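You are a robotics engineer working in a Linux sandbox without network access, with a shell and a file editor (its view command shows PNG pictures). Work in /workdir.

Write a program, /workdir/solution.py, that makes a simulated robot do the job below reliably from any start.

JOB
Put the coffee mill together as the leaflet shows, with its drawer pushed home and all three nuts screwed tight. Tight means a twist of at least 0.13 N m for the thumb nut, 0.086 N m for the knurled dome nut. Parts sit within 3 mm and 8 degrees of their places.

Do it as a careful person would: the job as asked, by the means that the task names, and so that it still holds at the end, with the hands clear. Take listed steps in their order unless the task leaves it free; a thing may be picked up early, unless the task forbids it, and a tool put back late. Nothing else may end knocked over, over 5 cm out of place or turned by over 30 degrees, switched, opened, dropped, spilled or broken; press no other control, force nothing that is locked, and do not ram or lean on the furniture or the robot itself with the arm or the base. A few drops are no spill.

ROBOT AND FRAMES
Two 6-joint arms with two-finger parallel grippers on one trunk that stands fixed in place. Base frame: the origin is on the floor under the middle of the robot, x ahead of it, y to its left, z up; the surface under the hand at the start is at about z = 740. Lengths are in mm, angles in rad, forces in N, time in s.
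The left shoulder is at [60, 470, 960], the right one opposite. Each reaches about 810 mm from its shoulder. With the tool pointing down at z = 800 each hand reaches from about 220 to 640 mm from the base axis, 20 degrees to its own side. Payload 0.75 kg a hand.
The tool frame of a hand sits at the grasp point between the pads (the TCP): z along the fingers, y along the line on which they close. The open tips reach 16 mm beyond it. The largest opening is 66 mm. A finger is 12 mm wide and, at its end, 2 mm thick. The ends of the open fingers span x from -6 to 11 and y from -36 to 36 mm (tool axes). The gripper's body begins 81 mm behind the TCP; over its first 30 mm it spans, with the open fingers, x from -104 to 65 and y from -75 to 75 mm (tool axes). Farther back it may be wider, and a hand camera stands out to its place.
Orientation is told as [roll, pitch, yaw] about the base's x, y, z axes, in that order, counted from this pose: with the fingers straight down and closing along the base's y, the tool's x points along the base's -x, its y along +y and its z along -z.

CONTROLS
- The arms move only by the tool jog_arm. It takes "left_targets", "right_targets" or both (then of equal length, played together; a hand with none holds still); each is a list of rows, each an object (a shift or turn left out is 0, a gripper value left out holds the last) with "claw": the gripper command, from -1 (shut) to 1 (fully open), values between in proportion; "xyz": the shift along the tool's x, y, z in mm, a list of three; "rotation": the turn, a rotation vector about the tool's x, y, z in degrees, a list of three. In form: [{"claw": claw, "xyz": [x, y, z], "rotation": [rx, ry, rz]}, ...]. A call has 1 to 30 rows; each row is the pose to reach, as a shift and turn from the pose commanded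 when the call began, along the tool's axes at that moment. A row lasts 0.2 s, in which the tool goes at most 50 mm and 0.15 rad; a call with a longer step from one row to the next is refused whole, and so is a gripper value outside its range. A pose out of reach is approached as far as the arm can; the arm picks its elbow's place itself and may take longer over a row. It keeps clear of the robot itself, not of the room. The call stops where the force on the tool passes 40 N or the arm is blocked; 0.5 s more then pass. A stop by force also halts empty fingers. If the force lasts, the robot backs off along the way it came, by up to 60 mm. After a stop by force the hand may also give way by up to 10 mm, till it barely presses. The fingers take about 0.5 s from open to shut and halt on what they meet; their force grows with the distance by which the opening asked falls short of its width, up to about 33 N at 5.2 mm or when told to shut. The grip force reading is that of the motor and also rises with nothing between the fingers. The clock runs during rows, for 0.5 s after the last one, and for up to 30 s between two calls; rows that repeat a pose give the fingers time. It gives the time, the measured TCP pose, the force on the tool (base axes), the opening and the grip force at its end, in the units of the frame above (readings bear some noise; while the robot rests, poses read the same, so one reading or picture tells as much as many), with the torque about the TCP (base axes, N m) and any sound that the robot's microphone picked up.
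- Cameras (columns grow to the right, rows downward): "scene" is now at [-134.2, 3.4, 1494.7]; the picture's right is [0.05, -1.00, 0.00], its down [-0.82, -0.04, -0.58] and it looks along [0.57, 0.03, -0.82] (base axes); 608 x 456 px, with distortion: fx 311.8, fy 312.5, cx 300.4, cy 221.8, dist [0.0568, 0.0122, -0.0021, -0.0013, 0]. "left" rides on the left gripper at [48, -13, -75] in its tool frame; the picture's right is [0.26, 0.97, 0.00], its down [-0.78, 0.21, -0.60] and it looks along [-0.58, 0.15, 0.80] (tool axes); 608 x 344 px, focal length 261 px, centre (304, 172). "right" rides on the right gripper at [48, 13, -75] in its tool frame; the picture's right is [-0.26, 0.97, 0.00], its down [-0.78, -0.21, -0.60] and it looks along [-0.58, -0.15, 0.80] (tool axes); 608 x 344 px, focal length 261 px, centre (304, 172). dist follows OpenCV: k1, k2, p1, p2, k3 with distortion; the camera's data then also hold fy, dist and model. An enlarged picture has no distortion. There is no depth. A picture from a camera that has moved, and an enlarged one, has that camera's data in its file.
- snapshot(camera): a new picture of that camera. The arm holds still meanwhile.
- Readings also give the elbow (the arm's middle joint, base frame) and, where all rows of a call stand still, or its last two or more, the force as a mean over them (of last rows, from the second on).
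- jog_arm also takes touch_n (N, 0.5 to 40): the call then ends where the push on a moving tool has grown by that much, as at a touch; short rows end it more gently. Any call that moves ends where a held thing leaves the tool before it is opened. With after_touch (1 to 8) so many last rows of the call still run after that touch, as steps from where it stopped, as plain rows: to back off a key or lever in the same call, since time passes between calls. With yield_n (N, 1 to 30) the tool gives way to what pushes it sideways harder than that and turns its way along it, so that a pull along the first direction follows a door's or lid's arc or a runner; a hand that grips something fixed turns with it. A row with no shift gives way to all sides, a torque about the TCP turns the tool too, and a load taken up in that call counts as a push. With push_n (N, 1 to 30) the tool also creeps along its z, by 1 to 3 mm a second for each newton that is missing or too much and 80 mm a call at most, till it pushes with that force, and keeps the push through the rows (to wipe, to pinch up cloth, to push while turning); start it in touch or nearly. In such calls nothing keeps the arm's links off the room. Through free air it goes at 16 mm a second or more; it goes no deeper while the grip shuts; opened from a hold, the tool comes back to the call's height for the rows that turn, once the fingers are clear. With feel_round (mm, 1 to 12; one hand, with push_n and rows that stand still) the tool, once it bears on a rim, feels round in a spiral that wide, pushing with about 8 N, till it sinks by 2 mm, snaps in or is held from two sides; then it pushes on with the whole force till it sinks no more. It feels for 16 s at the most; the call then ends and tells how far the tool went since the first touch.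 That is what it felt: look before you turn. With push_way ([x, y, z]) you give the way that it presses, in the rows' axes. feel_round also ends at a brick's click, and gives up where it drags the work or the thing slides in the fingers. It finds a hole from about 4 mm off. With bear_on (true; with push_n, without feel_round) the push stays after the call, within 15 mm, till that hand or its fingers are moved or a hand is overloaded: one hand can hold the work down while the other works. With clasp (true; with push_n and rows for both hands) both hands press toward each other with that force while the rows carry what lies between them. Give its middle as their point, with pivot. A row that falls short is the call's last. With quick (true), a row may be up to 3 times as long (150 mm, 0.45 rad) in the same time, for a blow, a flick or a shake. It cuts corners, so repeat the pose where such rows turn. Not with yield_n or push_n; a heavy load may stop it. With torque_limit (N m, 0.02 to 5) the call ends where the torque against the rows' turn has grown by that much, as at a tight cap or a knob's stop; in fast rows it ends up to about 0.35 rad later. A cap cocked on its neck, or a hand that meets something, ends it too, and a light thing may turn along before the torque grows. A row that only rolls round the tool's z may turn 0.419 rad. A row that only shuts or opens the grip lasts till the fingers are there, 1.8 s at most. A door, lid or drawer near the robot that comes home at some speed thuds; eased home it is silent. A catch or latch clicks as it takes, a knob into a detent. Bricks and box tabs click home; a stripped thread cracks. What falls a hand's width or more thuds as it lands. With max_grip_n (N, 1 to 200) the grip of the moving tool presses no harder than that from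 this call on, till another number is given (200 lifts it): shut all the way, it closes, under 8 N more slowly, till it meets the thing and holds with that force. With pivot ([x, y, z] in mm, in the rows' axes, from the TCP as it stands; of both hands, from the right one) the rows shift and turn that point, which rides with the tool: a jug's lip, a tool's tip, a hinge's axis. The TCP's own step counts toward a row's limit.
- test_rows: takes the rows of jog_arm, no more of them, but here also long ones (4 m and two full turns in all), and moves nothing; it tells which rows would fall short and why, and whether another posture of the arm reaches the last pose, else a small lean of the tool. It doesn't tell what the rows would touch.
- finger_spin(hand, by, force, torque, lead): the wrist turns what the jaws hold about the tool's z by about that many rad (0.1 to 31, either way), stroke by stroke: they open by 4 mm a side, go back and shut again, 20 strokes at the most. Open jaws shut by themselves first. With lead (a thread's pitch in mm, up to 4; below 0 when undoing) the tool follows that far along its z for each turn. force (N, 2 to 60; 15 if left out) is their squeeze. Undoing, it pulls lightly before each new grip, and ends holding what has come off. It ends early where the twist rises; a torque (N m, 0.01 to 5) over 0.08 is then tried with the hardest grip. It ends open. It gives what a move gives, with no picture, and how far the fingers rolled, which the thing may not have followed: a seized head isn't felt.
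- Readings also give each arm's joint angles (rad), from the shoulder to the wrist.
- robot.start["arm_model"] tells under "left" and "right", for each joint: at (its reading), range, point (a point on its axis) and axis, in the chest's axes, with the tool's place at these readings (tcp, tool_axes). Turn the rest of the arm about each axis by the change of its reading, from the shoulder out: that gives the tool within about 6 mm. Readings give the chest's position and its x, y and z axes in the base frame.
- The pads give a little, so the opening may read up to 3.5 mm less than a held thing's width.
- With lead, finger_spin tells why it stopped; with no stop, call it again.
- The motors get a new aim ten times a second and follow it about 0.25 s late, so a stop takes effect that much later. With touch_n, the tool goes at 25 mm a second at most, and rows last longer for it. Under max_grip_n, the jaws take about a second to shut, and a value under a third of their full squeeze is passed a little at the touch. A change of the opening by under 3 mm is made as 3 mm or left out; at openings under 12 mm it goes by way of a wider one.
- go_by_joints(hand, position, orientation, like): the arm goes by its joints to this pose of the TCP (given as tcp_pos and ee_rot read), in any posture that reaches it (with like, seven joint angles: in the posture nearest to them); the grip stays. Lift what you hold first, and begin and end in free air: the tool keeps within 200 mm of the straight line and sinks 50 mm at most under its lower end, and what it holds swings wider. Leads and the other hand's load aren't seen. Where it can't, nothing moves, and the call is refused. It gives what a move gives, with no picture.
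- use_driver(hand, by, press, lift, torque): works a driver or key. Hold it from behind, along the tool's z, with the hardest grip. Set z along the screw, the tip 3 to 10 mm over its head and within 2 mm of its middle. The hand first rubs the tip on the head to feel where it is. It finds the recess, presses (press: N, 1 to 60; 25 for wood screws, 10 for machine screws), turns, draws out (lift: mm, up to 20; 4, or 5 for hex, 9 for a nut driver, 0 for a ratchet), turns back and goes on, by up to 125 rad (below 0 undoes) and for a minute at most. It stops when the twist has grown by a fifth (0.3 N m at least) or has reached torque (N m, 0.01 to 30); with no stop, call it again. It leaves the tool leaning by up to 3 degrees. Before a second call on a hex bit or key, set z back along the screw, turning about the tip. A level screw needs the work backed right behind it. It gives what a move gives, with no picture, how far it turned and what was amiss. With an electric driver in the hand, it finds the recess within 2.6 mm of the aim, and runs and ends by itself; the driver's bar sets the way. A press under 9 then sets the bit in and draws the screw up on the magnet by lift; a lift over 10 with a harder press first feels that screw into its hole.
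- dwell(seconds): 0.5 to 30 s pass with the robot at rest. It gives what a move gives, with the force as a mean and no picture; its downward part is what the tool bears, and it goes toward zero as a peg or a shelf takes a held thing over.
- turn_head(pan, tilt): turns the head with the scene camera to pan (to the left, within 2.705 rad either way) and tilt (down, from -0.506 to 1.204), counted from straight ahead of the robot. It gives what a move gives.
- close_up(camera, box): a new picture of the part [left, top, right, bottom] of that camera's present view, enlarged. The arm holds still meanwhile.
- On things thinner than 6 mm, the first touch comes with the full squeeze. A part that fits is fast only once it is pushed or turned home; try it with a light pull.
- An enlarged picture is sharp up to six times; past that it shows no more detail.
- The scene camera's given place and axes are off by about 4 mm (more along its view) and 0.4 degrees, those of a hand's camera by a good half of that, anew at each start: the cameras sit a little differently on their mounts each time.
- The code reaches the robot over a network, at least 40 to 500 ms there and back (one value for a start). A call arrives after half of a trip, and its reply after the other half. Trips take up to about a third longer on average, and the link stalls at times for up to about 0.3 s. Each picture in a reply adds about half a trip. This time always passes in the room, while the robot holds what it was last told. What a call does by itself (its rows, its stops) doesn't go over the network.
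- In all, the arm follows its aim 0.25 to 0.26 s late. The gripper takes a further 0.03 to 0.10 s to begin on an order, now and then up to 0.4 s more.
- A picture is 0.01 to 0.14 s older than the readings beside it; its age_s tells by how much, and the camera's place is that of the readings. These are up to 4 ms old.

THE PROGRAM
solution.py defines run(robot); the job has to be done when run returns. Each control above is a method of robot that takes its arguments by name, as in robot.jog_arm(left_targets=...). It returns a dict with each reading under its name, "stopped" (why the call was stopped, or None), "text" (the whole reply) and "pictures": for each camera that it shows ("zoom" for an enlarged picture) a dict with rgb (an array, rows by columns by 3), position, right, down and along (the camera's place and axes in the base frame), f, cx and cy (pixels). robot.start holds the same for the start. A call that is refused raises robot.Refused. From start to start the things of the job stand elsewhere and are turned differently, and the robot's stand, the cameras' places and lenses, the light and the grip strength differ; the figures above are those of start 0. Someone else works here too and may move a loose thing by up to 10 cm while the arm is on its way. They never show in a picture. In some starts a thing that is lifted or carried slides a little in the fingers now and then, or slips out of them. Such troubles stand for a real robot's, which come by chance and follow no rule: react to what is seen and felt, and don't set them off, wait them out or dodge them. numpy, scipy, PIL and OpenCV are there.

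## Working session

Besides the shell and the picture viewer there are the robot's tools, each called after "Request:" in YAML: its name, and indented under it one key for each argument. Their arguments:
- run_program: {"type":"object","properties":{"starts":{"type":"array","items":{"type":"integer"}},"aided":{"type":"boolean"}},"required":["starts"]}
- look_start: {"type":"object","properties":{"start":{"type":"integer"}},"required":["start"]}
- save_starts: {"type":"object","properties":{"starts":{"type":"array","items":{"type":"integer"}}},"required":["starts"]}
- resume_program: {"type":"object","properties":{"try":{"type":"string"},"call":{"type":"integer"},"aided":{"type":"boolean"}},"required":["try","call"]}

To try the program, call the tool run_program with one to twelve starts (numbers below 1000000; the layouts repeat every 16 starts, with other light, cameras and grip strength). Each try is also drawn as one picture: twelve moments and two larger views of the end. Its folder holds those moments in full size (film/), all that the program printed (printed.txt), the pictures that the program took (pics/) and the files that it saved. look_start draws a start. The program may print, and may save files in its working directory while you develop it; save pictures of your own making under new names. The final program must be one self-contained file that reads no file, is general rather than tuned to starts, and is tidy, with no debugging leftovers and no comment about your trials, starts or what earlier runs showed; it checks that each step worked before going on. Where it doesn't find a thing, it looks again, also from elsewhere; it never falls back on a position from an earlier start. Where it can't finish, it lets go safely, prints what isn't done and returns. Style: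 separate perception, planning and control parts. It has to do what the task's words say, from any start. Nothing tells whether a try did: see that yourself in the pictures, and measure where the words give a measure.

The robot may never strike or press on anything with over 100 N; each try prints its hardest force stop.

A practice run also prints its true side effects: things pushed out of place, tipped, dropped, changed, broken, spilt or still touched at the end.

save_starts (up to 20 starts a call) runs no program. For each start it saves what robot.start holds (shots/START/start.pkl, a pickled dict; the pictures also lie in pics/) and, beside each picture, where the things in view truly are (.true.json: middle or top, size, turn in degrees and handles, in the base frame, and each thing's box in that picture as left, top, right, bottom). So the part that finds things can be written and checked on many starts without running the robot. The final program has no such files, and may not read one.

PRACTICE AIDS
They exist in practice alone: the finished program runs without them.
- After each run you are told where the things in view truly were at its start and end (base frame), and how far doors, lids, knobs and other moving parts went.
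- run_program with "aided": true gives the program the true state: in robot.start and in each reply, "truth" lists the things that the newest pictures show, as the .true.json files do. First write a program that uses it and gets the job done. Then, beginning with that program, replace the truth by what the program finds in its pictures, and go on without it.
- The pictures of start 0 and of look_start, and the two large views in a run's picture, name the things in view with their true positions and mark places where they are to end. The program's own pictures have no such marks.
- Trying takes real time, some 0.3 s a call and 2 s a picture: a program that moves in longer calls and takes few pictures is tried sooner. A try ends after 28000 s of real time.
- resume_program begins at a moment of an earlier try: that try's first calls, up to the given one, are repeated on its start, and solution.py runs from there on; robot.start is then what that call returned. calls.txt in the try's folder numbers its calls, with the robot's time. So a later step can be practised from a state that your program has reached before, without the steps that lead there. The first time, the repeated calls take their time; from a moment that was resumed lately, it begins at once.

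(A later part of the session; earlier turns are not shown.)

```bash
cd /workdir && cat src/d_survey.py src/e_kin.py
```

```text
# =============================================================================
# Perception: finding the parts on the table.
# =============================================================================


def ring_of(radius, z, n=6):
    return circle(radius, z, n).tolist()


class Kind:
    """A sort of part: its shape, after how many degrees it looks the same, and spots of its colours."""

    def __init__(self, name, mesh, period, tips, **spots):
        self.name, self.mesh, self.period, self.tips = name, mesh, period, tips
        self.spots = [(colour, np.array(point, float)) for colour, points in spots.items() for point in points]
        self.shape = [(mesh, HERE)]
        self.twist = 3.0 if name in ("hopper", "crank", "spindle") else 0.0
        self.slide = 36.0 if name == "spindle" else 12.0
        self.least = 0.18 if name == "dome nut" else 0.33
        self.stances = [HERE]


KINDS = {kind.name: kind for kind in (
    Kind("box", BOX, 360, False, red=[[x, y, LID_Z] for x in (-64, 0, 64) for y in (-64, 0, 64) if x or y],
         brass=[[STUD_XY, STUD_XY, 95], [-STUD_XY, -STUD_XY, 95]], steel=ring_of(11, POCKET_Z, 4)),
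    Kind("hopper", HOPPER, 180, True, brass=ring_of(38, 40, 8) + [[x, 0, 3] for x in (-75, -55, 55, 75)]),
    Kind("ring", RING, 60, True, steel=ring_of(19.5, 23, 12)),
    Kind("crank", CRANK, 360, True, steel=[[0, 0, 8], [20, 0, 3], [35, 0, 3], [50, 0, 3]],
         red=[[80, 0, 18], [80, 0, 30]]),
    Kind("drawer", DRAWER, 360, True, red=[[x, -35, 36] for x in (-24, -12, 0, 12, 24)], brass=[[0, -50, 24]],
         plain=[[x, y, 30] for x in (-26, 26) for y in (10, 50)]),
    Kind("spindle", SPINDLE, 60, False, steel=ring_of(5, 24, 4) + [[0, 0, 33]], plain=ring_of(25, 24, 4)),
    Kind("thumb nut", THUMB_NUT, 0, False, brass=ring_of(6.5, 15) + [[0, 0, 5], [0, 0, 10]], plain=ring_of(24, 8)),
    Kind("dome nut", DOME_NUT, 0, False, chrome=ring_of(4, 18, 4), plain=ring_of(22, 12)))}
BOARDS = {"left": Mesh(block((-120, 120), (-95, 95), (0, 9.5))), "right": Mesh(block((-120, 120), (-105, 105), (0, 9.5)))}
TABLE_X, TABLE_Y = (200.0, 790.0), (-500.0, 560.0)
FARTHEST_X = 715.0
PLAN_SCALE = 0.7


def ramp(value, low, high):
    return np.clip((value - low) / (high - low), 0.0, 1.0)


def colour_maps(view):
    """How much each pixel looks like each material, judged against the table. Paper and the robot count as plain."""
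    light = np.log(view.rgb.astype(np.float32) + 8.0)
    light -= np.median(light[::2, ::2].reshape(-1, 3), axis=0)
    warm, yellow, dark = light[..., 0] - light[..., 1], light[..., 1] - light[..., 2], -light.mean(2)
    grey = ramp(-warm, 0.08, 0.17) * ramp(-yellow, 0.08, 0.2)
    maps = {"brass": ramp(yellow, 0.2, 0.42)}
    maps["red"] = ramp(warm, 0.04, 0.12) * ramp(dark, 0.15, 0.35) * (1 - maps["brass"])
    maps["steel"] = np.maximum(ramp(dark, 0.35, 0.7) * ramp(-warm, -0.06, 0.04), grey)
    maps["chrome"] = grey * ramp(-dark, -0.7, -0.4)
    sheets = cv2.morphologyEx((grey > 0.5).astype(np.uint8), cv2.MORPH_OPEN, np.ones((15, 31), np.uint8))
    sheets = cv2.dilate(cv2.morphologyEx(sheets, cv2.MORPH_CLOSE, np.ones((1, 151), np.uint8)), np.ones((7, 75), np.uint8))
    maps = {colour: shares * (1 - sheets) for colour, shares in maps.items()}
    maps["plain"] = 1 - np.max(list(maps.values()), axis=0)
    return maps


def covered(view, mesh, pose):
    """The pixels that a body takes up."""
    mask = np.zeros(view.rgb.shape[:2], np.uint8)
    for face in np.round(view.project(apply(pose, mesh.faces))).astype(np.int32):
        cv2.fillConvexPoly(mask, face, 1)
    return cv2.dilate(mask, np.ones((3, 3), np.uint8)) > 0


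class Survey:
    """What stands where in a plan view. Things that have been found hide what is looked for later."""

    GRID = 3.0

    def __init__(self, plan):
        self.plan, self.coarse, self.bodies = plan, plan.halved(), []
        self.colours = colour_maps(self.coarse)

    def add(self, mesh, pose):
        self.bodies.append((mesh, pose))
        mask = covered(self.coarse, mesh, pose)
        for colour, shares in self.colours.items():
            shares[mask] = 0.7 if colour == "plain" else 0.0

    def guesses(self, kind, stance, count):
        """The poses at which the colours fit best."""
        maps = {colour: cv2.GaussianBlur(shares, (0, 0), 1.25) for colour, shares in self.colours.items()}
        size = (int((FARTHEST_X - TABLE_X[0]) / self.GRID), int((TABLE_Y[1] - TABLE_Y[0]) / self.GRID))
        cells = np.array([[0, 0], [100, 0], [0, 100]], np.float32)
        period, peaks = kind.period if stance is HERE else 360, []
        level = TABLE_Z if kind.mesh is BOX else (TABLE_Z + BOARD_Z) / 2
        for yaw in np.arange(0.0, max(period, 1.0), 10.0):
            first = upright(TABLE_X[0], TABLE_Y[0], level, yaw) @ stance
            own, plain = [], []
            for colour, point in kind.spots:
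                pixels = self.coarse.project(apply(first, point) + np.c_[cells, np.zeros(3)] * self.GRID)
                warp = cv2.getAffineTransform(cells, pixels.astype(np.float32))
                shares = cv2.warpAffine(maps[colour], warp, size, flags=cv2.INTER_LINEAR | cv2.WARP_INVERSE_MAP)
                (plain if colour == "plain" else own).append(shares)
            match = np.mean(own, axis=0) * (0.3 + 0.7 * np.mean(plain, axis=0) if plain else 1.0)
            for row, column in zip(*np.nonzero((match >= cv2.dilate(match, np.ones((9, 9)))) & (match > 0.25))):
                peaks.append((match[row, column], yaw, shift(column * self.GRID, row * self.GRID, 0.0) @ first))
        kept = []
        for match, yaw, pose in sorted(peaks, key=lambda peak: -peak[0]):
            middle = apply(pose, kind.mesh.middle)
            if all(length(middle - apply(other, kind.mesh.middle)) > 20 or abs(wrap(yaw - its, max(period, 1))) > 25
                   for _, its, other in kept):
                kept.append((match, yaw, pose))
                if len(kept) == count:
                    break
        return [(match, pose) for match, _, pose in kept]

    def slid(self, kind, pose, reach):
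        """How well the outline matches at its best shift within reach mm, and the pose there."""
        middle = apply(pose, kind.mesh.middle)
        outline = Outline(self.plan, [(kind.mesh, pose)], self.bodies, 6.0, 150)
        match, offset = self.plan.edge_map.best_shifts(outline, reach / PLAN_SCALE)[0]
        there = self.plan.on_level(self.plan.project(middle) + offset, middle[2])
        return match * min(len(outline) / 20, 1.0), shift(there - middle) @ pose

    def refined(self, kind, pose):
        """Turns and tips a guess for as long as its outline matches better."""
        match, pose = self.slid(kind, pose, 8 + kind.mesh.radius / 3)
        for degrees in (10.0, 10.0, 5.0, 5.0, 2.5):
            middle = apply(pose, kind.mesh.middle)
            ways = [*([Z, -Z] if kind.period else []), *(circle(1, 0, 8) if kind.tips else [])]
            tried = [self.slid(kind, turn(way, degrees, middle) @ pose, 8 + kind.mesh.radius / 6) for way in ways]
            match, pose = max([(match, pose), *tried], key=lambda one: one[0])
        return match, pose

    def find(self, kind, stance=HERE):
        """The best fit of a kind of part, or None."""
        starts = [(colours, *self.refined(kind, guess))
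                  for colours, guess in self.guesses(kind, stance, 12 if kind.period == 360 else 8)]
        lean, fits = 4.0 if kind.tips else 0.6, []
        for colours, _, pose in sorted(starts, key=lambda start: -start[1] - 0.2 * start[0])[:4]:
            spread = doubt([8, 8, 6 if kind.mesh is BOX else 1], [lean, lean, 6])
            fit = fit_pose([self.plan], kind.shape, pose, spread, screens=self.bodies, reaches=(12, 8, 6, 4, 3, 3))
            fits.append((fit.score + 0.3 * colours, fit))
        return max(fits, key=lambda fit: fit[0])[1] if fits else None

    def find_mill(self, shape, last):
        """The box with what is fitted to it, turned the same way round as it last was."""
        fits = [] if last is None else [fit_near([self.plan], shape, last, doubt([10, 10, 3], [0.3, 0.3, 4]), 30.0)]
        if not fits or fits[0].score < 0.5:
            fit = self.find(KINDS["box"])
            if fit and last is not None and abs(wrap(yaw_of(fit.pose) - yaw_of(last))) > 90:
                fit.pose = fit.pose @ turn(Z, 180)
            fits += [fit] if fit else []
        if not fits or max(fit.score for fit in fits) < 0.25:
            raise Trouble("the box is not in sight")
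        return max(fits, key=lambda fit: fit.score)

    def find_board(self, side):
        mesh, fits = BOARDS[side], []
        edges = EdgeMap(self.plan, 4)
        for yaw in range(-12, 13, 2):
            pose = upright(540.0, 230.0 if side == "left" else -190.0, TABLE_Z, yaw)
            match, offset = edges.best_shifts(Outline(self.plan, [(mesh, pose)], (), 10.0, 150), 230)[0]
            there = self.plan.on_level(self.plan.project(pose[:3, 3]) + offset, TABLE_Z)
            fits.append((match, shift(there - pose[:3, 3]) @ pose))
        pose = max(fits, key=lambda fit: fit[0])[1]
        return fit_pose([self.plan], [(mesh, HERE)], pose, doubt([8, 8, 0.3], [0.1, 0.1, 3]), screens=self.bodies)


def opening_shows(view, box):
    """Above 0 where a view shows the drawer's dark opening at the box's -y, below 0 where it shows a plain wall."""
    xs, zs = (grid.ravel() for grid in np.meshgrid(np.arange(-56.0, 57.0, 2.0), np.arange(13.0, 40.0, 2.0)))
    points = apply(box, np.stack([xs, np.full(len(xs), -60.5), zs], 1))
    pixels = view.project(points)
    seen = view.holds(pixels) & ~view.hidden(points, [(BOX, box), *view.screens])
    facing = unit(view.eye - points.mean(0)) @ -box[:3, 1]
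    inner, outer = seen & (np.abs(xs) < 25), seen & (np.abs(xs) > 34)
    if facing < 0.1 or min(inner.sum(), outer.sum()) < 15:
        return 0.0
    light = cv2.remap(view.rgb.mean(2).astype(np.float32), pixels[None].astype(np.float32), None, cv2.INTER_LINEAR)[0] + 5
    return facing * (np.log(np.percentile(light[outer], 30) / np.percentile(light[inner], 30)) - 0.35)


class Thing:
    def __init__(self, kind, pose):
        self.kind, self.pose = kind, pose

    @property
    def body(self):
        return self.kind.mesh, self.pose

    @property
    def middle(self):
        return apply(self.pose, self.kind.mesh.middle)


SURVEY_ORDER = ("hopper", "ring", "crank", "drawer", "spindle", "thumb nut", "dome nut")


class Bench:
    """What is known to be where: the box, the parts that are fitted to it, the loose parts and the boards."""

    def __init__(self, link):
        self.link, self.camera, self.head = link, Camera(link, "scene", link.robot.start["pictures"]["scene"]), None
        self.box, self.fitted, self.loose, self.boards, self.cups = None, [], [], [], []
        self.views, self.plan = [], None

    @property
    def mill(self):
        """The box with what is fitted to it, as a shape."""
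        return [(BOX, HERE), *(part.body for part in self.fitted)]

    def bodies(self, without=None):
        mill = [] if self.box is None or without is self.box else [(mesh, self.box.pose @ place) for mesh, place in self.mill]
        return [*mill, *(thing.body for thing in self.loose if thing is not without), *self.cups]

    def part(self, name):
        """The part of a kind that was fitted last."""
        return [part for part in self.fitted if part.kind.name == name][-1]

    def nearest(self, name):
        """The loose part of a kind that is nearest to the box."""
        things = [thing for thing in self.loose if thing.kind.name == name]
        if not things:
            raise Trouble(f"no {name} is in sight")
        return min(things, key=lambda thing: length(thing.middle - self.box.middle))

    def room(self, without=None):
        return Room(self.bodies(without), self.boards)

    def photograph(self):
        if self.head is None:
            self.link.call("turn_head", pan=0.0, tilt=0.85)
            self.head = View(self.link.call("snapshot", camera="scene")["pictures"]["scene"]).pose
        xs, ys = np.linspace(*TABLE_X, 3), np.linspace(TABLE_Y[0] + 25, TABLE_Y[1] - 25, 4)
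        self.views = [self.camera.close_up(self.head, rectangle(xs[i:], ys[k:], TABLE_Z), 12.0)
                      for i in range(2) for k in range(3)]

    def survey(self, held=()):
        """Finds everything in the newest photographs, but for the things that are held."""
        for view in self.views:
            view.pose = self.head
        self.plan = plan_view(self.views, (TABLE_X[0] - 10, TABLE_X[1] + 40), TABLE_Y, PLAN_SCALE)
        survey = Survey(self.plan)
        self.box = Thing(KINDS["box"], level(survey.find_mill(self.mill, self.box and self.box.pose).pose))
        for mesh, place in self.mill:
            survey.add(mesh, self.box.pose @ place)
        self.loose = []
        for name in SURVEY_ORDER:
            for _ in range(1 + (name == "thumb nut") - sum(part.kind.name == name for part in (*self.fitted, *held))):
                fit = survey.find(KINDS[name])
                if fit and fit.score > 0.25:
                    self.loose.append(Thing(KINDS[name], fit.pose))
                    survey.add(KINDS[name].mesh, fit.pose)
        self.boards = [(BOARDS[side], survey.find_board(side).pose) for side in BOARDS]
        for thing in self.loose:
            self.set_down(thing)
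        self.cups = self.cups or [(CUP, thing.pose) for thing in self.loose if thing.kind.name == "spindle"]
        self.plan.forget()

    def set_down(self, thing):
        """Moves a thing along the line of sight until it rests on the table or a board."""
        ray, room = thing.middle - self.head[:3, 3], Room([], self.boards)
        skin = apply(thing.pose, thing.kind.mesh.skin)
        for drop in np.arange(-12.0, 15.0):
            step = ray * drop / -ray[2]
            if (skin[:, 2] + step[2] - room.floor(skin + step, -3.0)).min() < 0.5:
                break
        thing.pose = shift(step) @ thing.pose

    def aim_head(self, box):
        """Corrects the head camera's axes so that it sees the box where the hands do."""
        eye, lid = self.head[:3, 3], Z * LID_Z
        seen, felt = unit(apply(self.box.pose, lid) - eye), unit(apply(box, lid) - eye)
        self.head = spin(np.cross(seen, felt), eye) @ self.head

# =============================================================================
# Planning: what the arms reach.
# =============================================================================


class Kinematics:
    """One arm: waist, shoulder, elbow and a wrist whose three axes meet."""

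    def __init__(self, model, chest):
        used = [0, 1, 3, 4, 5, 6]
        self.axes, self.points = unit(np.array(model["axis"])[used]), np.array(model["point"])[used] + chest
        self.at, self.range = np.array(model["at"])[used], np.array(model["range"])[used]
        self.shoulder, elbow, wrist = self.points[[1, 2, 4]]
        self.upper, self.fore = length(elbow - self.shoulder), length(wrist - elbow)
        self.hand = length(np.array(model["tcp"]) + chest - wrist)
        self.side = float(np.sign(self.axes[0, 2]))
        rise = unit(elbow - self.shoulder)
        self.crook = float(np.arctan2(rise @ (turn(Z, np.degrees(self.side * self.at[0]))[:3, 0]), rise[2]) - self.at[1])

    def frames(self, q):
        """The elbow's place, the wrist's place and the tool's axes."""
        plane = spin(Z * self.side * q[0])
        elbow = self.shoulder + (plane @ spin(Y * (q[1] + self.crook)))[:3, 2] * self.upper
        forearm = plane @ spin(Y * (q[1] + q[2]))
        tool = forearm @ spin(Z * self.side * q[3]) @ spin(Y * q[4]) @ spin(Z * self.side * q[5])
        return elbow, elbow + forearm[:3, 2] * self.fore, tool[:3, :3]

    def forward(self, q):
        _, wrist, axes = self.frames(q)
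        return pose_of(axes, wrist + axes[:, 2] * self.hand)

    def jacobian(self, q):
        """The tool's step, as gap() gives it, per rad of each joint."""
        here = self.forward(q)
        return np.array([gap(here, self.forward(q + step)) for step in np.eye(6) * 1e-4]).T / 1e-4

    def reach(self, pose):
        """The way from the shoulder to the wrist with the tool at a pose, or at each of many."""
        return pose[..., :3, 3] - pose[..., :3, 2] * self.hand - self.shoulder

    def solve(self, pose):
        """The joint angles for a pose, or for each of many, with the elbow up and the wrist bent down."""
        x, y, z = np.moveaxis(self.reach(pose), -1, 0)
        span = np.clip(np.sqrt(x ** 2 + y ** 2 + z ** 2), 50.0, self.upper + self.fore - 1e-3)
        waist = np.arctan2(y, x)
        bend = np.arccos((span ** 2 - self.upper ** 2 - self.fore ** 2) / (2 * self.upper * self.fore))
        lean = np.arctan2(np.hypot(x, y), z) - np.arctan2(self.fore * np.sin(bend), self.upper + self.fore * np.cos(bend))
        forearm = Rotation.from_euler("ZY", np.stack([waist, lean + bend], -1).reshape(-1, 2))
        rest = forearm.inv().as_matrix().reshape(*waist.shape, 3, 3) @ pose[..., :3, :3]
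        roll, twist = np.arctan2(rest[..., 1, 2], rest[..., 0, 2]), np.arctan2(rest[..., 2, 1], -rest[..., 2, 0])
        return np.stack([self.side * waist, lean - self.crook, bend + self.crook,
                         self.side * roll, np.arccos(np.clip(rest[..., 2, 2], -1, 1)), self.side * twist], -1)
```

```bash
cd /workdir && cat src/f_plan.py
```

```text
# =============================================================================
# Planning: room for the hand, grips and ways.
# =============================================================================


class Solid:
    """Convex pieces that move together, to measure their distance from other things."""

    def __init__(self, *pieces):
        self.pieces = [np.reshape(piece, (-1, 3)) for piece in pieces]
        self.corners = np.concatenate(self.pieces)
        self.planes = [np.unique(ConvexHull(piece).equations.round(3), axis=0).astype(np.float32) for piece in self.pieces]

    def distance(self, points, limit):
        """The distance to the nearest of the points, negative inside, and limit at the most."""
        for piece, planes in zip(self.pieces, self.planes):
            near = points[np.all((points > piece.min(0) - limit) & (points < piece.max(0) + limit), axis=1)]
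            if len(near):
                limit = min(limit, float((near @ planes[:, :3].T + planes[:, 3]).max(1).min()))
        return limit


def hand_solid(opening, *loads):
    """The gripper in the tool frame, with the boxes round what it carries: pairs of a mesh and its pose."""
    finger = finger_lofts(opening, -72.0)[0]
    carried = [apply(pose, block(*zip(mesh.corners.min(0), mesh.corners.max(0)))) for mesh, pose in loads]
    return Solid(finger, finger * [1, -1, 1], block((-104, 65), (-75, 75), (-200, -81)),
                 block((-30, 65), (-45, 45), (-81, -68)), *carried)


@lru_cache(maxsize=16)
def bare_hand(opening):
    return hand_solid(opening)


ROBOT_PLATE = Mesh(block((150, 182), (-320, 320), (800, 835)))


class Room:
    """Bodies on the table that a hand has to keep clear of."""

    def __init__(self, bodies, boards=()):
        self.boards = boards
        self.points = np.concatenate([ROBOT_PLATE.skin, *(apply(pose, mesh.skin) for mesh, pose in bodies)])

    def floor(self, points, border=0.0):
        """The height of the table or board under each point."""
        heights = np.full(len(points), TABLE_Z)
        for mesh, pose in self.boards:
            over = np.all(np.abs(apply(inverse(pose), points)[:, :2]) < mesh.corners.max(0)[:2] + border, axis=1)
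            heights[over] = BOARD_Z
        return heights

    def headroom(self, solid, pose):
        corners = apply(pose, solid.corners)
        return float((corners[:, 2] - self.floor(corners, 3.0)).min())

    def depth_of(self, body):
        """How far a body lies below the top of what stands within its outline."""
        corners = apply(body[1], body[0].corners)
        walls = ConvexHull(corners[:, :2]).equations
        within = (self.points[:, :2] @ walls[:, :2].T + walls[:, 2]).max(1) < 0.0
        return max(0.0, self.points[within, 2].max(initial=0.0) - corners[:, 2].min())

    def clearance(self, solid, pose, limit=20.0):
        corners = apply(pose, solid.corners)
        near = np.all((self.points > corners.min(0) - limit) & (self.points < corners.max(0) + limit), axis=1)
        return solid.distance(apply(inverse(pose), self.points[near]).astype(np.float32), limit)


def strain(arm, pose):
    """How awkward a pose, or each of many, is for an arm: 0 for an easy one, infinite where it is out of reach."""
    stretch = np.linalg.norm(arm.reach(pose), axis=-1)
    _, _, _, roll, bend, twist = np.moveaxis(np.abs(arm.solve(pose)), -1, 0)
    excess = np.array([(stretch - 500) / 60, (stretch - 560) / 20, (0.7 - bend) / 0.25, (twist - 2.5) / 0.4])
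    beyond = (stretch > 597) | (bend < 0.3) | (bend > 2.1) | (roll > 1.7) | (twist > 2.9)
    return np.where(beyond, np.inf, (np.maximum(excess, 0.0) ** 2).sum(0))


class Grip:
    """The tool's pose in a part's frame, the width that it holds and the opening to come with."""

    def __init__(self, point, tips, azimuth, lean, width, opening, cost=0.0, middle=2.5):
        """The pads meet the part at point and reach down to the height tips. A lean lowers the camera's side."""
        angle = np.radians(lean)
        beyond = (point[2] - tips - 5 * abs(np.sin(angle))) / np.cos(angle)
        self.pose = shift(point) @ turn(Z, azimuth) @ turn(Y, -lean) @ TOOL_DOWN @ shift(-middle, 0.0, beyond - 16.0)
        self.point, self.width, self.opening = point, width, opening
        self.cost = cost + (lean / 25) ** 2

    def holds(self, opening):
        """Whether the part is between fingers that have shut to this opening."""
        return max(self.width - 4.0, self.width / 2) < opening < self.width + 2.0


LEANS = range(-30, 51, 5)
GRIPS = {
    "box": [Grip(apply(turn(Z, side), (0, 46.5, 82.5)), 76.5, side + flip, lean, 47, 63, side % 180 == 0)
            for side in range(0, 360, 90) for flip in (0, 180) for lean in LEANS],
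    "drawer": [Grip((0, -17, 22), 12, 90, lean, 56, 66) for lean in LEANS],
    "ring": [Grip((0, 0, 19.5), 13.5, azimuth, lean, 44, 62) for azimuth in range(30, 360, 60) for lean in LEANS],
    "spindle": [Grip((0, 0, 49), 49 - 7 * np.cos(np.radians(lean)) - 5 * np.sin(np.radians(lean)), azimuth, lean, 10, 40)
                for azimuth in range(0, 360, 15) for lean in range(0, 36, 5)],
    "hopper": [Grip((0, 0, 46.5), 37, side + off, lean, 22, 42, (off / 15) ** 2)
               for side in (90, 270) for off in (-30, -15, 0, 15, 30) for lean in LEANS if abs(off) + lean <= 60],
    "crank": [Grip((0, 0, 7), 2, side + off, lean, 20, 44, (off / 15) ** 2 + side / 90)
              for side in (0, 180) for off in (-30, -15, 0, 15, 30) for lean in LEANS if side == 0 or lean <= 35],
    "thumb nut": [Grip((0, 0, 10), 4, azimuth, lean, 19.5, 42) for azimuth in range(0, 360, 15) for lean in LEANS],
    "dome nut": [Grip((0, 0, 8), 2.5, azimuth, lean, 21.5, 44) for azimuth in range(0, 360, 15) for lean in LEANS]}
SPARE_GRIPS = {
    "drawer": [Grip((0, y, 22), 12, azimuth, lean, 56, 66) for y in (-17, 9, 35) for azimuth in (90, 270) for lean in LEANS]
    + [Grip((*point, 25), 18, azimuth + flip, lean, 3.8, 24, 1.5) for point, azimuth in (((0, 55), 0), ((26, 12), 90), ((-26, 12), 90))
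       for flip in (0, 180) for lean in range(-30, 36, 5)],
    "crank": [Grip((80, 0, 25), 16, azimuth, lean, 23.5, 44, 1.0) for azimuth in range(0, 360, 30) for lean in LEANS]}
STAND_OFF = 65.0
DRAWER_PUSH = Grip((0, -38, 19), 16.5, 90, 30, 30, 30, middle=-1.33)


def backed(pose, distance):
    return pose @ shift(0.0, 0.0, -distance)


def raised(pose, height):
    return shift(0.0, 0.0, height) @ pose


def crowding(room, grip, tool):
    """How narrow it is for the open hand on its way to a grip: 0 in the open, infinite where it would hit."""
    solid = bare_hand(grip.opening)
    gap_left = min(room.clearance(solid, backed(tool, distance), 15.0) for distance in (0.0, 20.0, STAND_OFF))
    return np.inf if gap_left < 2.5 or room.headroom(solid, tool) < -4.0 else ((15.0 - gap_left) / 6) ** 2


def arc(first, last, lift):
    """Joint angles from 0 to 1 along a way that the shoulder raises by lift rad in between."""
    def course(share):
        rise = lift * min(1.0, share / 0.2, (1 - share) / 0.2)
        ahead = np.clip((share - 0.15) / 0.7, 0.0, 1.0) if lift else share
        return first + (last - first) * ahead + rise * np.array([0.0, -1.0, 0.0, 0.0, 0.6, 0.0])

    return course


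def plan_way(arm, room, solid, first, last):
    """The lowest arc between two postures that is nowhere nearer to things than at its ends, or than 25 mm."""
    def gaps(course):
        poses = [arm.forward(course(share)) for share in np.linspace(0.0, 1.0, 25)]
        return np.array([min(room.clearance(solid, pose, 25.0), room.headroom(solid, pose)) for pose in poses])

    best = None
    for lift in (0.0, 0.06, 0.12, 0.2, 0.3, 0.4):
        course = arc(first, last, lift)
        along = gaps(course)
        wanted = np.minimum(np.minimum(along[0] + np.arange(25) * 3.0, along[-1] + np.arange(25)[::-1] * 3.0), 25.0)
        short = (wanted - along).max()
        if best is None or short < best[0]:
            best = short, course
        if short < 2.0:
            break
    return best[1]


BOX_SOLID = Solid(block((-70, 70), (-70, 70), (0, LID_Z)))
WORK_X, WORK_Y, WORK_YAW = 303.0, -80.0, 180.0


def level(pose):
    """A pose of the box as it stands on the table."""
    middle = apply(pose, Z * LID_Z)
    return upright(middle[0], middle[1], TABLE_Z, yaw_of(pose))


def plan_box_way(box, room):
    """The poses that draw the box out from between the boards and turn it to where both hands reach it."""
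    start, yaw, best = box[:2, 3], yaw_of(box), (np.inf, None)
    angle = wrap(WORK_YAW - yaw)
    for aside in (0.0, 15.0, -15.0, 35.0, -35.0, 55.0):
        goal = np.array([WORK_X, WORK_Y + aside])
        narrow = (45.0 - room.clearance(BOX_SOLID, upright(*goal, TABLE_Z, WORK_YAW), 45.0)) / 6
        for slant in (0.0, 0.1, -0.1, 0.25, -0.25):
            out = np.array([WORK_X, start[1] + slant * (start[0] - WORK_X)]) if start[0] > WORK_X + 25 else start
            draw = np.linspace(0, 1, 1 + int(length(out - start) / 15), endpoint=False)
            swivel = np.linspace(0, 1, 2 + int(max(length(goal - out) / 15, abs(angle) / 8)))
            way = ([upright(*(start + (out - start) * s), TABLE_Z, yaw) for s in draw]
                   + [upright(*(out + (goal - out) * s), TABLE_Z, yaw + angle * s) for s in swivel])
            cost = narrow + abs(aside) / 10 + abs(slant) * 4 + max(20.0 - room.clearance(BOX_SOLID, pose) for pose in way[2:] or way)
            best = min(best, (cost, way), key=lambda choice: choice[0])
    return best[1]


def plan_box_stroke(arms, way, room):
    """The arm and grip that take the box farthest along a way, and the poses up to there."""
    best = (np.inf, None, None, None)
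    for name, arm in arms.items():
        for grip in GRIPS["box"]:
            tools = np.array(way) @ grip.pose
            worst = strain(arm, tools[0]) + 0.3 * strain(arm, backed(tools[0], STAND_OFF))
            jumps = np.abs(np.diff(arm.solve(tools)[:, 5])) > 1.0
            count = np.argmax(np.r_[False, jumps | (strain(arm, tools[1:]) > max(worst, 6.0)), True])
            cost = grip.cost + worst + 0.5 * (len(way) - count) + 3.0 * (count < len(way))
            if count > 1 and cost < best[0]:
                cost += crowding(room, grip, way[0] @ grip.pose)
                best = min(best, (cost, name, grip, way[:count]), key=lambda choice: choice[0])
    return best[1:]


def plan_viewpoint(arm, target, distance):
    """A pose on the arm's own side from which the hand's camera sees a point between the open fingers."""
    facing = turn(Z, heading(target - arm.shoulder))
    poses = [shift(target) @ facing @ turn(Y, -lean) @ TOOL_DOWN @ shift(distance * 0.5, 0, -distance) for lean in range(0, 50, 5)]
    return min(poses, key=lambda pose: strain(arm, pose) + tilt_of(pose @ TOOL_DOWN) / 20)


def seats(place, step):
    """A part's place in the box's frame, in each of the turns that will do."""
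    return [place @ turn(Z, angle) for angle in np.arange(0.0, 360.0, step)]


class Thread:
    """How a nut is screwed down: to what height, with what twist, by which hands, and how their fingers stand over its seat."""

    def __init__(self, seat, least, wanted, hands, tips, headings):
        self.seat, self.least, self.wanted = seat, least, wanted
        self.hands, self.tips, self.headings = hands, tips, headings


class Step:
    """A part with its places and the way that it goes in. At each gate, so many mm short of its place, it enters something."""

    def __init__(self, name, places, way, above, gates, point=ORIGIN, thread=None):
        self.name, self.places, self.way = name, places, np.array(way, float)
        self.above, self.gates, self.point, self.thread = above, gates, np.array(point, float), thread

    def miss(self, place, pose):
        """How far a part is beside its way to a place, and how far short of that place."""
        miss = apply(pose, self.point) - apply(place, self.point)
        return length(miss - self.way * (miss @ self.way)), float(-miss @ self.way)

    def short_of(self, place, distance):
        return shift(-self.way * distance) @ place


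CRANK_Z = 146.0
STUD_THREAD = Thread(90.7, 0.13, 0.21, ("left", "right"), 7.5, (45, 225))
SPINDLE_THREAD = Thread(CRANK_Z + 13, 0.086, 0.18, ("right",), 4.0, range(0, 360, 15))
STEPS = [Step("drawer", [shift(0, -28.4, 9.5)], Y, 112.0, [88.6], (0, 57, 0)),
         Step("ring", seats(shift(0, 0, POCKET_Z), 60), -Z, 32.0, [11.3]),
         Step("spindle", seats(shift(0, 0, 60.7), 15), -Z, 54.0, [24.0, 14.0]),
         Step("hopper", seats(upright(0, 0, LID_Z + 1, 45), 180), -Z, 98.0, [40.5, 15.7], (0, 0, 30)),
         Step("thumb nut", seats(shift(STUD_XY, STUD_XY, 96.9), 15), -Z, 24.0, [5.8], thread=STUD_THREAD),
         Step("thumb nut", seats(shift(-STUD_XY, -STUD_XY, 96.9), 15), -Z, 24.0, [5.8], thread=STUD_THREAD),
         Step("crank", seats(shift(0, 0, CRANK_Z), 60), -Z, 38.0, [22.2, 11.4]),
         Step("dome nut", seats(shift(0, 0, CRANK_Z + 16.8), 15), -Z, 22.0, [5.4], thread=SPINDLE_THREAD)]
BLOCK_HEADING = 70.0
SPINDLE_PLAY = 0.8


def plan_places(step, bench):
    """A step's places, as what is already fitted has left them."""
    if step.name == "crank":
        places = [turn(Z, yaw_of(bench.part("spindle").pose)) @ place for place in step.places]
        return [place for place in places if 30 <= (yaw_of(bench.box.pose @ place) - BLOCK_HEADING) % 360 < 150]
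    if step.name == "dome nut":
        return [shift(bench.part("crank").pose[:3, 0] * [1, 1, 0] * SPINDLE_PLAY) @ place for place in step.places]
    return step.places


def plan_block(box):
    """The pose in which a level hand's shut fingers stand in the way of the crank's knob."""
    return shift(box[:3, 3]) @ turn(Z, BLOCK_HEADING) @ shift(71.0, 0.0, CRANK_Z + 12) @ turn(Y, 88) @ TOOL_DOWN


STROKE = 45.0
PIVOT = np.array([2.5, 0.0, 10.0])


def plan_strokes(arms, box, seat, thread):
    """The arm that turns a nut, and its tool's pose in the box's frame halfway through a stroke."""
    def cost(choice):
        arm, ends = arms[choice[0]], np.array([box @ choice[1] @ turn(Z, angle, PIVOT) for angle in (-STROKE, 0.0, STROKE)])
        return (strain(arm, ends) + (arm.solve(ends)[:, 5] / 2) ** 2).sum() + 2.0 * (choice[0] == "left")

    stances = [upright(*seat + Z * thread.tips, angle) @ TOOL_DOWN @ shift(-PIVOT[0], 0.0, -16.0) for angle in thread.headings]
    return min(product(arms, stances), key=cost)


def plan_place(arm, held, goals, room, opening, onward=0.0):
    """The cost and the number of the goal at which a part that is held so is best put down."""
    solid, best, tools = bare_hand(opening), (np.inf, 0), np.array(goals) @ inverse(held)
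    costs = onward + strain(arm, tools) + 0.5 * strain(arm, raised(tools, 40.0)) + (arm.solve(tools)[:, 5] / 2) ** 2
    for number in np.argsort(costs):
        if costs[number] >= best[0]:
            break
        gap_left = room.clearance(solid, tools[number], 10.0) if room.headroom(solid, tools[number]) > -4.0 else -np.inf
        if gap_left > -2.5:
            best = min(best, (costs[number] + ((10.0 - gap_left) / 4) ** 2, number))
    return best


def grip_costs(arm, poses, grips):
    """How awkward it is for an arm to take a part at each of some poses by each of some grips."""
    own = np.array([grip.pose for grip in grips])
    return (np.array([strain(arm, pose @ own) + 0.3 * strain(arm, backed(pose @ own, STAND_OFF)) for pose in poses])
            + [grip.cost for grip in grips])


def plan_pick(arms, thing, grips, goals, room, onward=0.0):
    """The cost, arm and grip with which a part is best taken to one of some goals."""
    choices = [(cost, name, grip) for name, arm in arms.items()
               for cost, grip in zip(grip_costs(arm, [thing.pose], grips)[0], grips)]
    best = (np.inf, None, None)
    for cost, name, grip in sorted(choices, key=lambda choice: choice[0]):
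        if cost + np.min(onward) >= best[0]:
            break
        cost += crowding(room, grip, thing.pose @ grip.pose)
        if cost < best[0]:
            cost += plan_place(arms[name], inverse(grip.pose), goals, room, grip.width, onward)[0]
            best = min(best, (cost, name, grip), key=lambda choice: choice[0])
    return best


REGRIP = 10.0
REST_SPOTS = ((330.0, 240.0), (290.0, 90.0), (320.0, -270.0))


def list_rests(kind, room):
    """Poses in which a part can be put down on the free table."""
    taken = cKDTree(np.concatenate([room.points, *(apply(pose, mesh.skin) for mesh, pose in room.boards)])[:, :2])
    grid = np.array(list(product(np.arange(280.0, 381.0, 10.0), np.arange(-380.0, 381.0, 10.0))))
    lack = np.maximum(kind.mesh.radius + 25.0 - taken.query(grid)[0], 0.0)
    spots = [grid[np.argmin(np.linalg.norm(grid - spot, axis=1) + 20.0 * lack)] for spot in REST_SPOTS]
    return [upright(*spot, TABLE_Z, yaw) @ shift(-apply(stance, kind.mesh.middle) * [1, 1, 0]) @ stance
            for spot in spots for stance in kind.stances for yaw in range(0, 360, 15)]


def plan_rests(arms, kind, goals, room):
    """Where a part can be put down to be taken anew, and the cost from each such pose on to one of some goals."""
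    rests = list_rests(kind, room)
    grips = GRIPS[kind.name] + SPARE_GRIPS.get(kind.name, [])
    holds = np.array([grip_costs(arm, rests, grips) for arm in arms.values()])
    onward = np.array([[plan_place(arm, inverse(grip.pose), goals, room, grip.width)[0] if grip in GRIPS[kind.name] else np.inf
                        for grip in grips] for arm in arms.values()])
    for _ in range(2):
        totals = (holds + onward[:, None]).min(0)
        costs = REGRIP + totals.min(1) + [crowding(room, grips[k], rest @ grips[k].pose) for rest, k in zip(rests, totals.argmin(1))]
        onward = np.minimum(onward, (holds + costs[:, None]).min(1))
    return rests, costs
```

```bash
cd /workdir && cat src/g_hand.py
```

```text
# =============================================================================
# Control: the hands.
# =============================================================================


class Trouble(Exception):
    """A step did not go as it should."""


class Link:
    """The robot's calls, with the newest readings kept."""

    def __init__(self, robot):
        self.robot, self.readings = robot, robot.start

    def call(self, name, **arguments):
        try:
            reply = getattr(self.robot, name)(**arguments)
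        except self.robot.Refused as refusal:
            raise Trouble(f"{name} was refused: {refusal}") from refusal
        if "left_tcp_pos" in reply:
            self.readings = reply
        return reply


FULL_OPENING = 66.0
SAG = np.array([0.0, -17.0, -9.0, 0.0, 1.0, 0.0]) / 1000
BIG = np.array([True, True, True, False, False, False])
MOST_SLACK = np.array([20.0, 60.0, 40.0, 6.0, 6.0, 6.0]) / 1000
OFFSET_SPREAD = np.array([25.0, 20.0, 25.0, 60.0, 50.0, 50.0]) / 1000
OFFSET_DRIFT = np.array([2.0, 2.5, 3.0, 6.0, 6.0, 6.0]) / 1000
ROW_TURN = 0.12


def claw_for(opening):
    return float(np.clip(2 * opening / FULL_OPENING - 1, -1.0, 1.0))


class Hand:
    """One arm with its gripper and camera. Its poses are true ones, as far as they are known."""

    def __init__(self, link, name):
        self.link, self.name = link, name
        start = link.robot.start
        self.arm = Kinematics(start["arm_model"][name], np.array(start["chest position"]))
        self.camera = Camera(link, name, start["pictures"][name])
        self.mount = inverse(self.read) @ View(start["pictures"][name]).pose
        self.slack, self.offsets, self.travel = np.zeros(6), np.zeros(6), 0.0
        self.load, self.hold = None, None
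        at_tool = self.arm.jacobian(self.joints)[:3] / 6.0
        self.doubt = np.linalg.inv(np.diag(OFFSET_SPREAD ** -2) + at_tool.T @ at_tool)

    def reading(self, key):
        return np.array(self.link.readings[f"{self.name}_{key}"])

    @property
    def read(self):
        """The tool's pose as the motors tell it."""
        return pose_of(Rotation.from_euler("xyz", self.reading("ee_rot")).as_matrix(), self.reading("tcp_pos")) @ TOOL_DOWN

    @property
    def pose(self):
        return self.arm.forward(self.joints + self.offsets)

    @property
    def joints(self):
        return self.arm.solve(self.read)

    @property
    def opening(self):
        return float(self.reading("gripper_width"))

    @property
    def twist(self):
        """The torque against a roll about the tool's z, with the wrist's friction in it."""
        return float(-self.reading("ft_torque") @ self.pose[:3, 2])

    def joints_for(self, pose):
        return self.arm.solve(pose) - self.offsets

    def friction(self, joints):
        """How far the command has to lead each of the three big joints before it moves."""
        reach = length((self.arm.frames(joints)[1] - self.arm.shoulder)[:2])
        return np.array([3.5, np.clip(0.06 * reach - 16.0, 8.0, 18.0), 5.5, 0.0, 0.0, 0.0]) / 1000

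    def play(self, path, opening=None, rows_each=1, lead=None, **options):
        """Goes through joint angles, a row each. The big joints get a lead; the wrist's misses count half, as they scatter."""
        start = before = self.joints
        origin = inverse(self.arm.forward(start + SAG + self.slack))
        slack, poses = self.slack * BIG if lead is None else lead, [HERE]
        for joints in path:
            way = np.clip((joints - before) / 0.002, -1.0, 1.0)
            slack = slack + way * np.maximum(self.friction(joints) - np.sign(way) * slack, 0.0)
            last, pose, before = poses[-1], origin @ self.arm.forward(joints + SAG + slack), joints
            step = gap(last, pose)
            count = max(rows_each, 1 + int(max(length(step[:3]) / 48.0, length(step[3:]) / (0.4 if options.get("quick") else 0.145))))
            poses += [between(last, pose, (k + 1) / count) for k in range(count)]
        claw = {} if opening is None else {"claw": claw_for(opening)}
        rows = [{"xyz": pose[:3, 3].tolist(), "rotation": np.degrees(rotvec_of(pose)).tolist(), **claw} for pose in poses[1:31]]
        reply = self.link.call("jog_arm", **{f"{self.name}_targets": rows}, **options)
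        slid = np.clip(np.abs(self.joints - start) / 0.08, 0.0, 1.0)
        slack = slack + (before - self.joints) * np.where(BIG, 1.0 - slid, 0.5)
        self.slack = np.zeros(6) if reply["stopped"] else np.clip(slack, -MOST_SLACK, MOST_SLACK)
        self.travel += 0.05 + length((self.joints - start)[:5]) + 0.1 * abs((self.joints - start)[5])
        if self.load and self.opening < max(self.hold.width - 6.0, self.hold.width / 3):
            name, self.load = self.load.kind.name, None
            raise Trouble(f"the {name} has slipped out of the fingers")
        return reply

    def follow(self, course, step, **options):
        """Goes along joint angles that are given as a function from 0 to 1, at step mm a row."""
        shares = np.linspace(0.0, 1.0, 21)
        poses = [self.arm.forward(course(share)) for share in shares]
        steps = np.array([gap(a, b) for a, b in zip(poses, poses[1:])])
        rates = np.maximum(np.linalg.norm(steps[:, :3], axis=1) / step, np.linalg.norm(steps[:, 3:], axis=1) / ROW_TURN)
        marks = np.r_[0.0, np.cumsum(rates + 1e-6)]
        count = int(np.ceil(marks[-1]))
        path = [course(share) for share in np.interp(np.arange(1, count + 1) / count * marks[-1], marks, shares)]
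        for part in np.array_split(path, 1 + count // 27):
            reply = self.play(part, **options)
            if reply["stopped"]:
                break
        return reply

    def line(self, goal, step=15.0, **options):
        """Goes to a pose in a straight line."""
        start = self.pose
        return self.follow(lambda share: self.joints_for(between(start, goal, share)), step, **options)

    def travel_to(self, goal, room, opening=None):
        """Goes to a pose over whatever is in the way."""
        solid = hand_solid(max(self.opening, opening or 0.0), *([self.load.body] if self.load else []))
        course = plan_way(self.arm, room, solid, self.joints + self.offsets, self.arm.solve(goal))
        return self.follow(lambda share: course(share) - self.offsets, 25.0 if self.load else 35.0, opening=opening)

    @property
    def carried(self):
        """The pose of what the hand holds."""
        return self.pose @ self.load.pose

    def tool_for(self, pose):
        """The tool's pose that brings what it holds to a pose."""
        return pose @ inverse(self.load.pose)

    def miss(self, goal, point):
        return gap(self.pose @ shift(point), goal @ shift(point))

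    def nudge(self, goal, point=ORIGIN, way=Z, **options):
        """One small move of a point that rides with the tool. It is most exact across a way, and spares the big joints."""
        joints = self.joints
        weights = np.eye(6) / 0.009
        weights[:3, :3] = np.eye(3) / 0.5 - np.outer(way, way) * (1 / 0.5 - 1 / 1.0)
        effect = self.arm.jacobian(joints + self.offsets)
        effect[:3] -= cross_matrix(goal[:3, :3] @ point) @ effect[3:]
        effect, miss, choices = weights @ effect, weights @ self.miss(goal, point), []
        for free in product((False, True), repeat=3):
            used, step = np.r_[free, True, True, True], np.zeros(6)
            step[used] = np.linalg.lstsq(effect[:, used], miss, rcond=None)[0]
            turned_round = (step * self.slack < 0) * np.minimum(np.abs(self.slack) / 0.01, 1.0) * BIG
            choices.append((length(effect @ step - miss) ** 2 + 0.2 * sum(free) + 1.5 * turned_round.sum(), step))
        return self.play([joints + min(choices, key=lambda choice: choice[0])[1]], rows_each=3, **options)

    def settle(self, goal, within=1.0, point=ORIGIN, way=Z, tries=5):
        """Brings a point that rides with the tool to its place, and the tool nearly to its axes."""
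        for _ in range(tries):
            miss = self.miss(goal, point)
            along = miss[:3] @ way
            if max(length(miss[:3] - way * along), abs(along) * 0.6, length(miss[3:]) * 70.0) < within:
                break
            self.nudge(goal, point, way)

    def roll(self, goal, point, **options):
        """Turns the upright tool to a goal's heading with the wrist alone, and keeps a point of it over the goal's.
        The big joints creep meanwhile, so they are given a slight lead towards the goal."""
        first, last = self.joints + self.offsets, self.arm.solve(goal)
        lead = np.clip(2.0 * (last - first), -0.6 * self.friction(first), 0.6 * self.friction(first))
        joints, path = first.copy(), []
        for share in np.linspace(0.0, 1.0, 2 + int(abs(last[5] - first[5]) / (0.38 if options.get("quick") else 0.13)))[1:]:
            joints[5] = first[5] + (last[5] - first[5]) * share
            for _ in range(2):
                here, effect = self.arm.forward(joints), self.arm.jacobian(joints)[:, 3:5]
                effect = effect[:3] - cross_matrix(here[:3, :3] @ point) @ effect[3:]
                joints[3:5] += np.linalg.solve(effect[:2], (apply(goal, point) - apply(here, point))[:2])
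            path.append(joints - self.offsets)
        return self.play(path, lead=lead, **options)

    def grip(self, opening, **options):
        """Opens or shuts the fingers to so many mm, and tells the opening that they come to."""
        self.link.call("jog_arm", **{f"{self.name}_targets": [{"claw": claw_for(opening)}]}, **options)
        return self.opening

    def release(self, opening):
        """Opens the fingers to so many mm, draws them back, and opens them fully."""
        self.load = None
        self.grip(opening)
        self.line(backed(self.pose, 55.0))
        self.grip(FULL_OPENING)

    def look(self, points=None, margin=0.0):
        view = self.camera.close_up(self.pose @ self.mount, points, margin)
        view.screens = [(finger_screen(self.opening), self.pose)]
        return view

    def locate(self, view, shape, expected, own_doubt, reach, screens=(), least=0.35):
        """Fits a resting thing in a view of this hand, and learns from it how far the joints' readings are off."""
        self.doubt = self.doubt + np.diag(OFFSET_DRIFT ** 2) * min(self.travel, 1.0)
        self.travel, before = 0.0, self.pose
        effect = -self.arm.jacobian(self.joints + self.offsets)
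        effect[:3] -= cross_matrix(expected[:3, 3] - before[:3, 3]) @ effect[3:]
        spread = effect @ self.doubt @ effect.T + own_doubt
        roll = np.degrees(np.sqrt(np.trace(spread[3:, 3:]) / 3))
        rolls = np.arange(-2, 3) * 3.0 if roll > 2 else (-2.0, 0.0, 2.0) if roll > 0.8 else (0.0,)
        fit = fit_near([view], shape, expected, spread, reach, screens, rolls, (0.95, 1.0, 1.05) if reach > 12 else (1.0,))
        if fit.score >= least:
            gain = self.doubt @ effect.T @ np.linalg.inv(spread)
            self.offsets = self.offsets + gain @ gap(expected, fit.pose)
            self.doubt = self.doubt - gain @ (spread - fit.covariance) @ gain.T
            change = self.pose @ inverse(before)
            fit.pose, view.pose = change @ fit.pose, change @ view.pose
            view.screens = [(mesh, change @ pose) for mesh, pose in view.screens]
        return fit

    def locate_load(self, view, screens=()):
        """Fits what the hand holds in a view of its own. It may have slid down or swung round between the pads."""
        tool, load = self.pose, self.load
        play = doubt([1.5, 0.3, 1.5], [0.6, 3.0, 0.6], -load.pose[:3, 3])
        play[3:, 3:] += np.outer(load.pose[:3, 2], load.pose[:3, 2]) * np.radians(load.kind.twist) ** 2
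        axes = np.kron(np.eye(2), tool[:3, :3])
        play = axes @ play @ axes.T
        fit = fit_near([view], load.kind.shape, self.carried, play, 4.0, screens, (0.0,))
        down = unit(-tool[2, :3] * [1, 0, 1])
        guesses = [tool @ shift(down * drop) @ turn(Y, swing, PIVOT) @ load.pose
                   for drop in np.arange(0.0, load.kind.slide + 1, 4.0) for swing in range(-18, 19, 6) if drop or swing]
        slid = fit_best(view, load.kind.shape, guesses, play, 2.5, screens, max(20, fit.count // 2))
        if slid.score > fit.score + 0.06 and slid.count > fit.count / 2:
            print("  SLID", g6(self.carried, slid.pose), fit.score, slid.score)  #dev
            fit = slid
        if fit.score >= load.kind.least:
            load.pose = inverse(tool) @ fit.pose
        return fit

    def find_mount(self):
        """Finds from the open fingers how the camera sits on the hand."""
        fingers = finger_lines(self.opening)
        view = self.camera.close_up(self.mount, [[4, -33, 16], [4, 33, 16], [0, -36, -14], [0, 36, -14]], 8.0)
        fit = fit_near([view], [(fingers, HERE)], HERE, doubt(2.5, 0.2, view.eye), 10.0, rolls=(0.0,))
        if fit.score > 0.3:
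            self.mount = inverse(fit.pose) @ self.mount
        return fit
```

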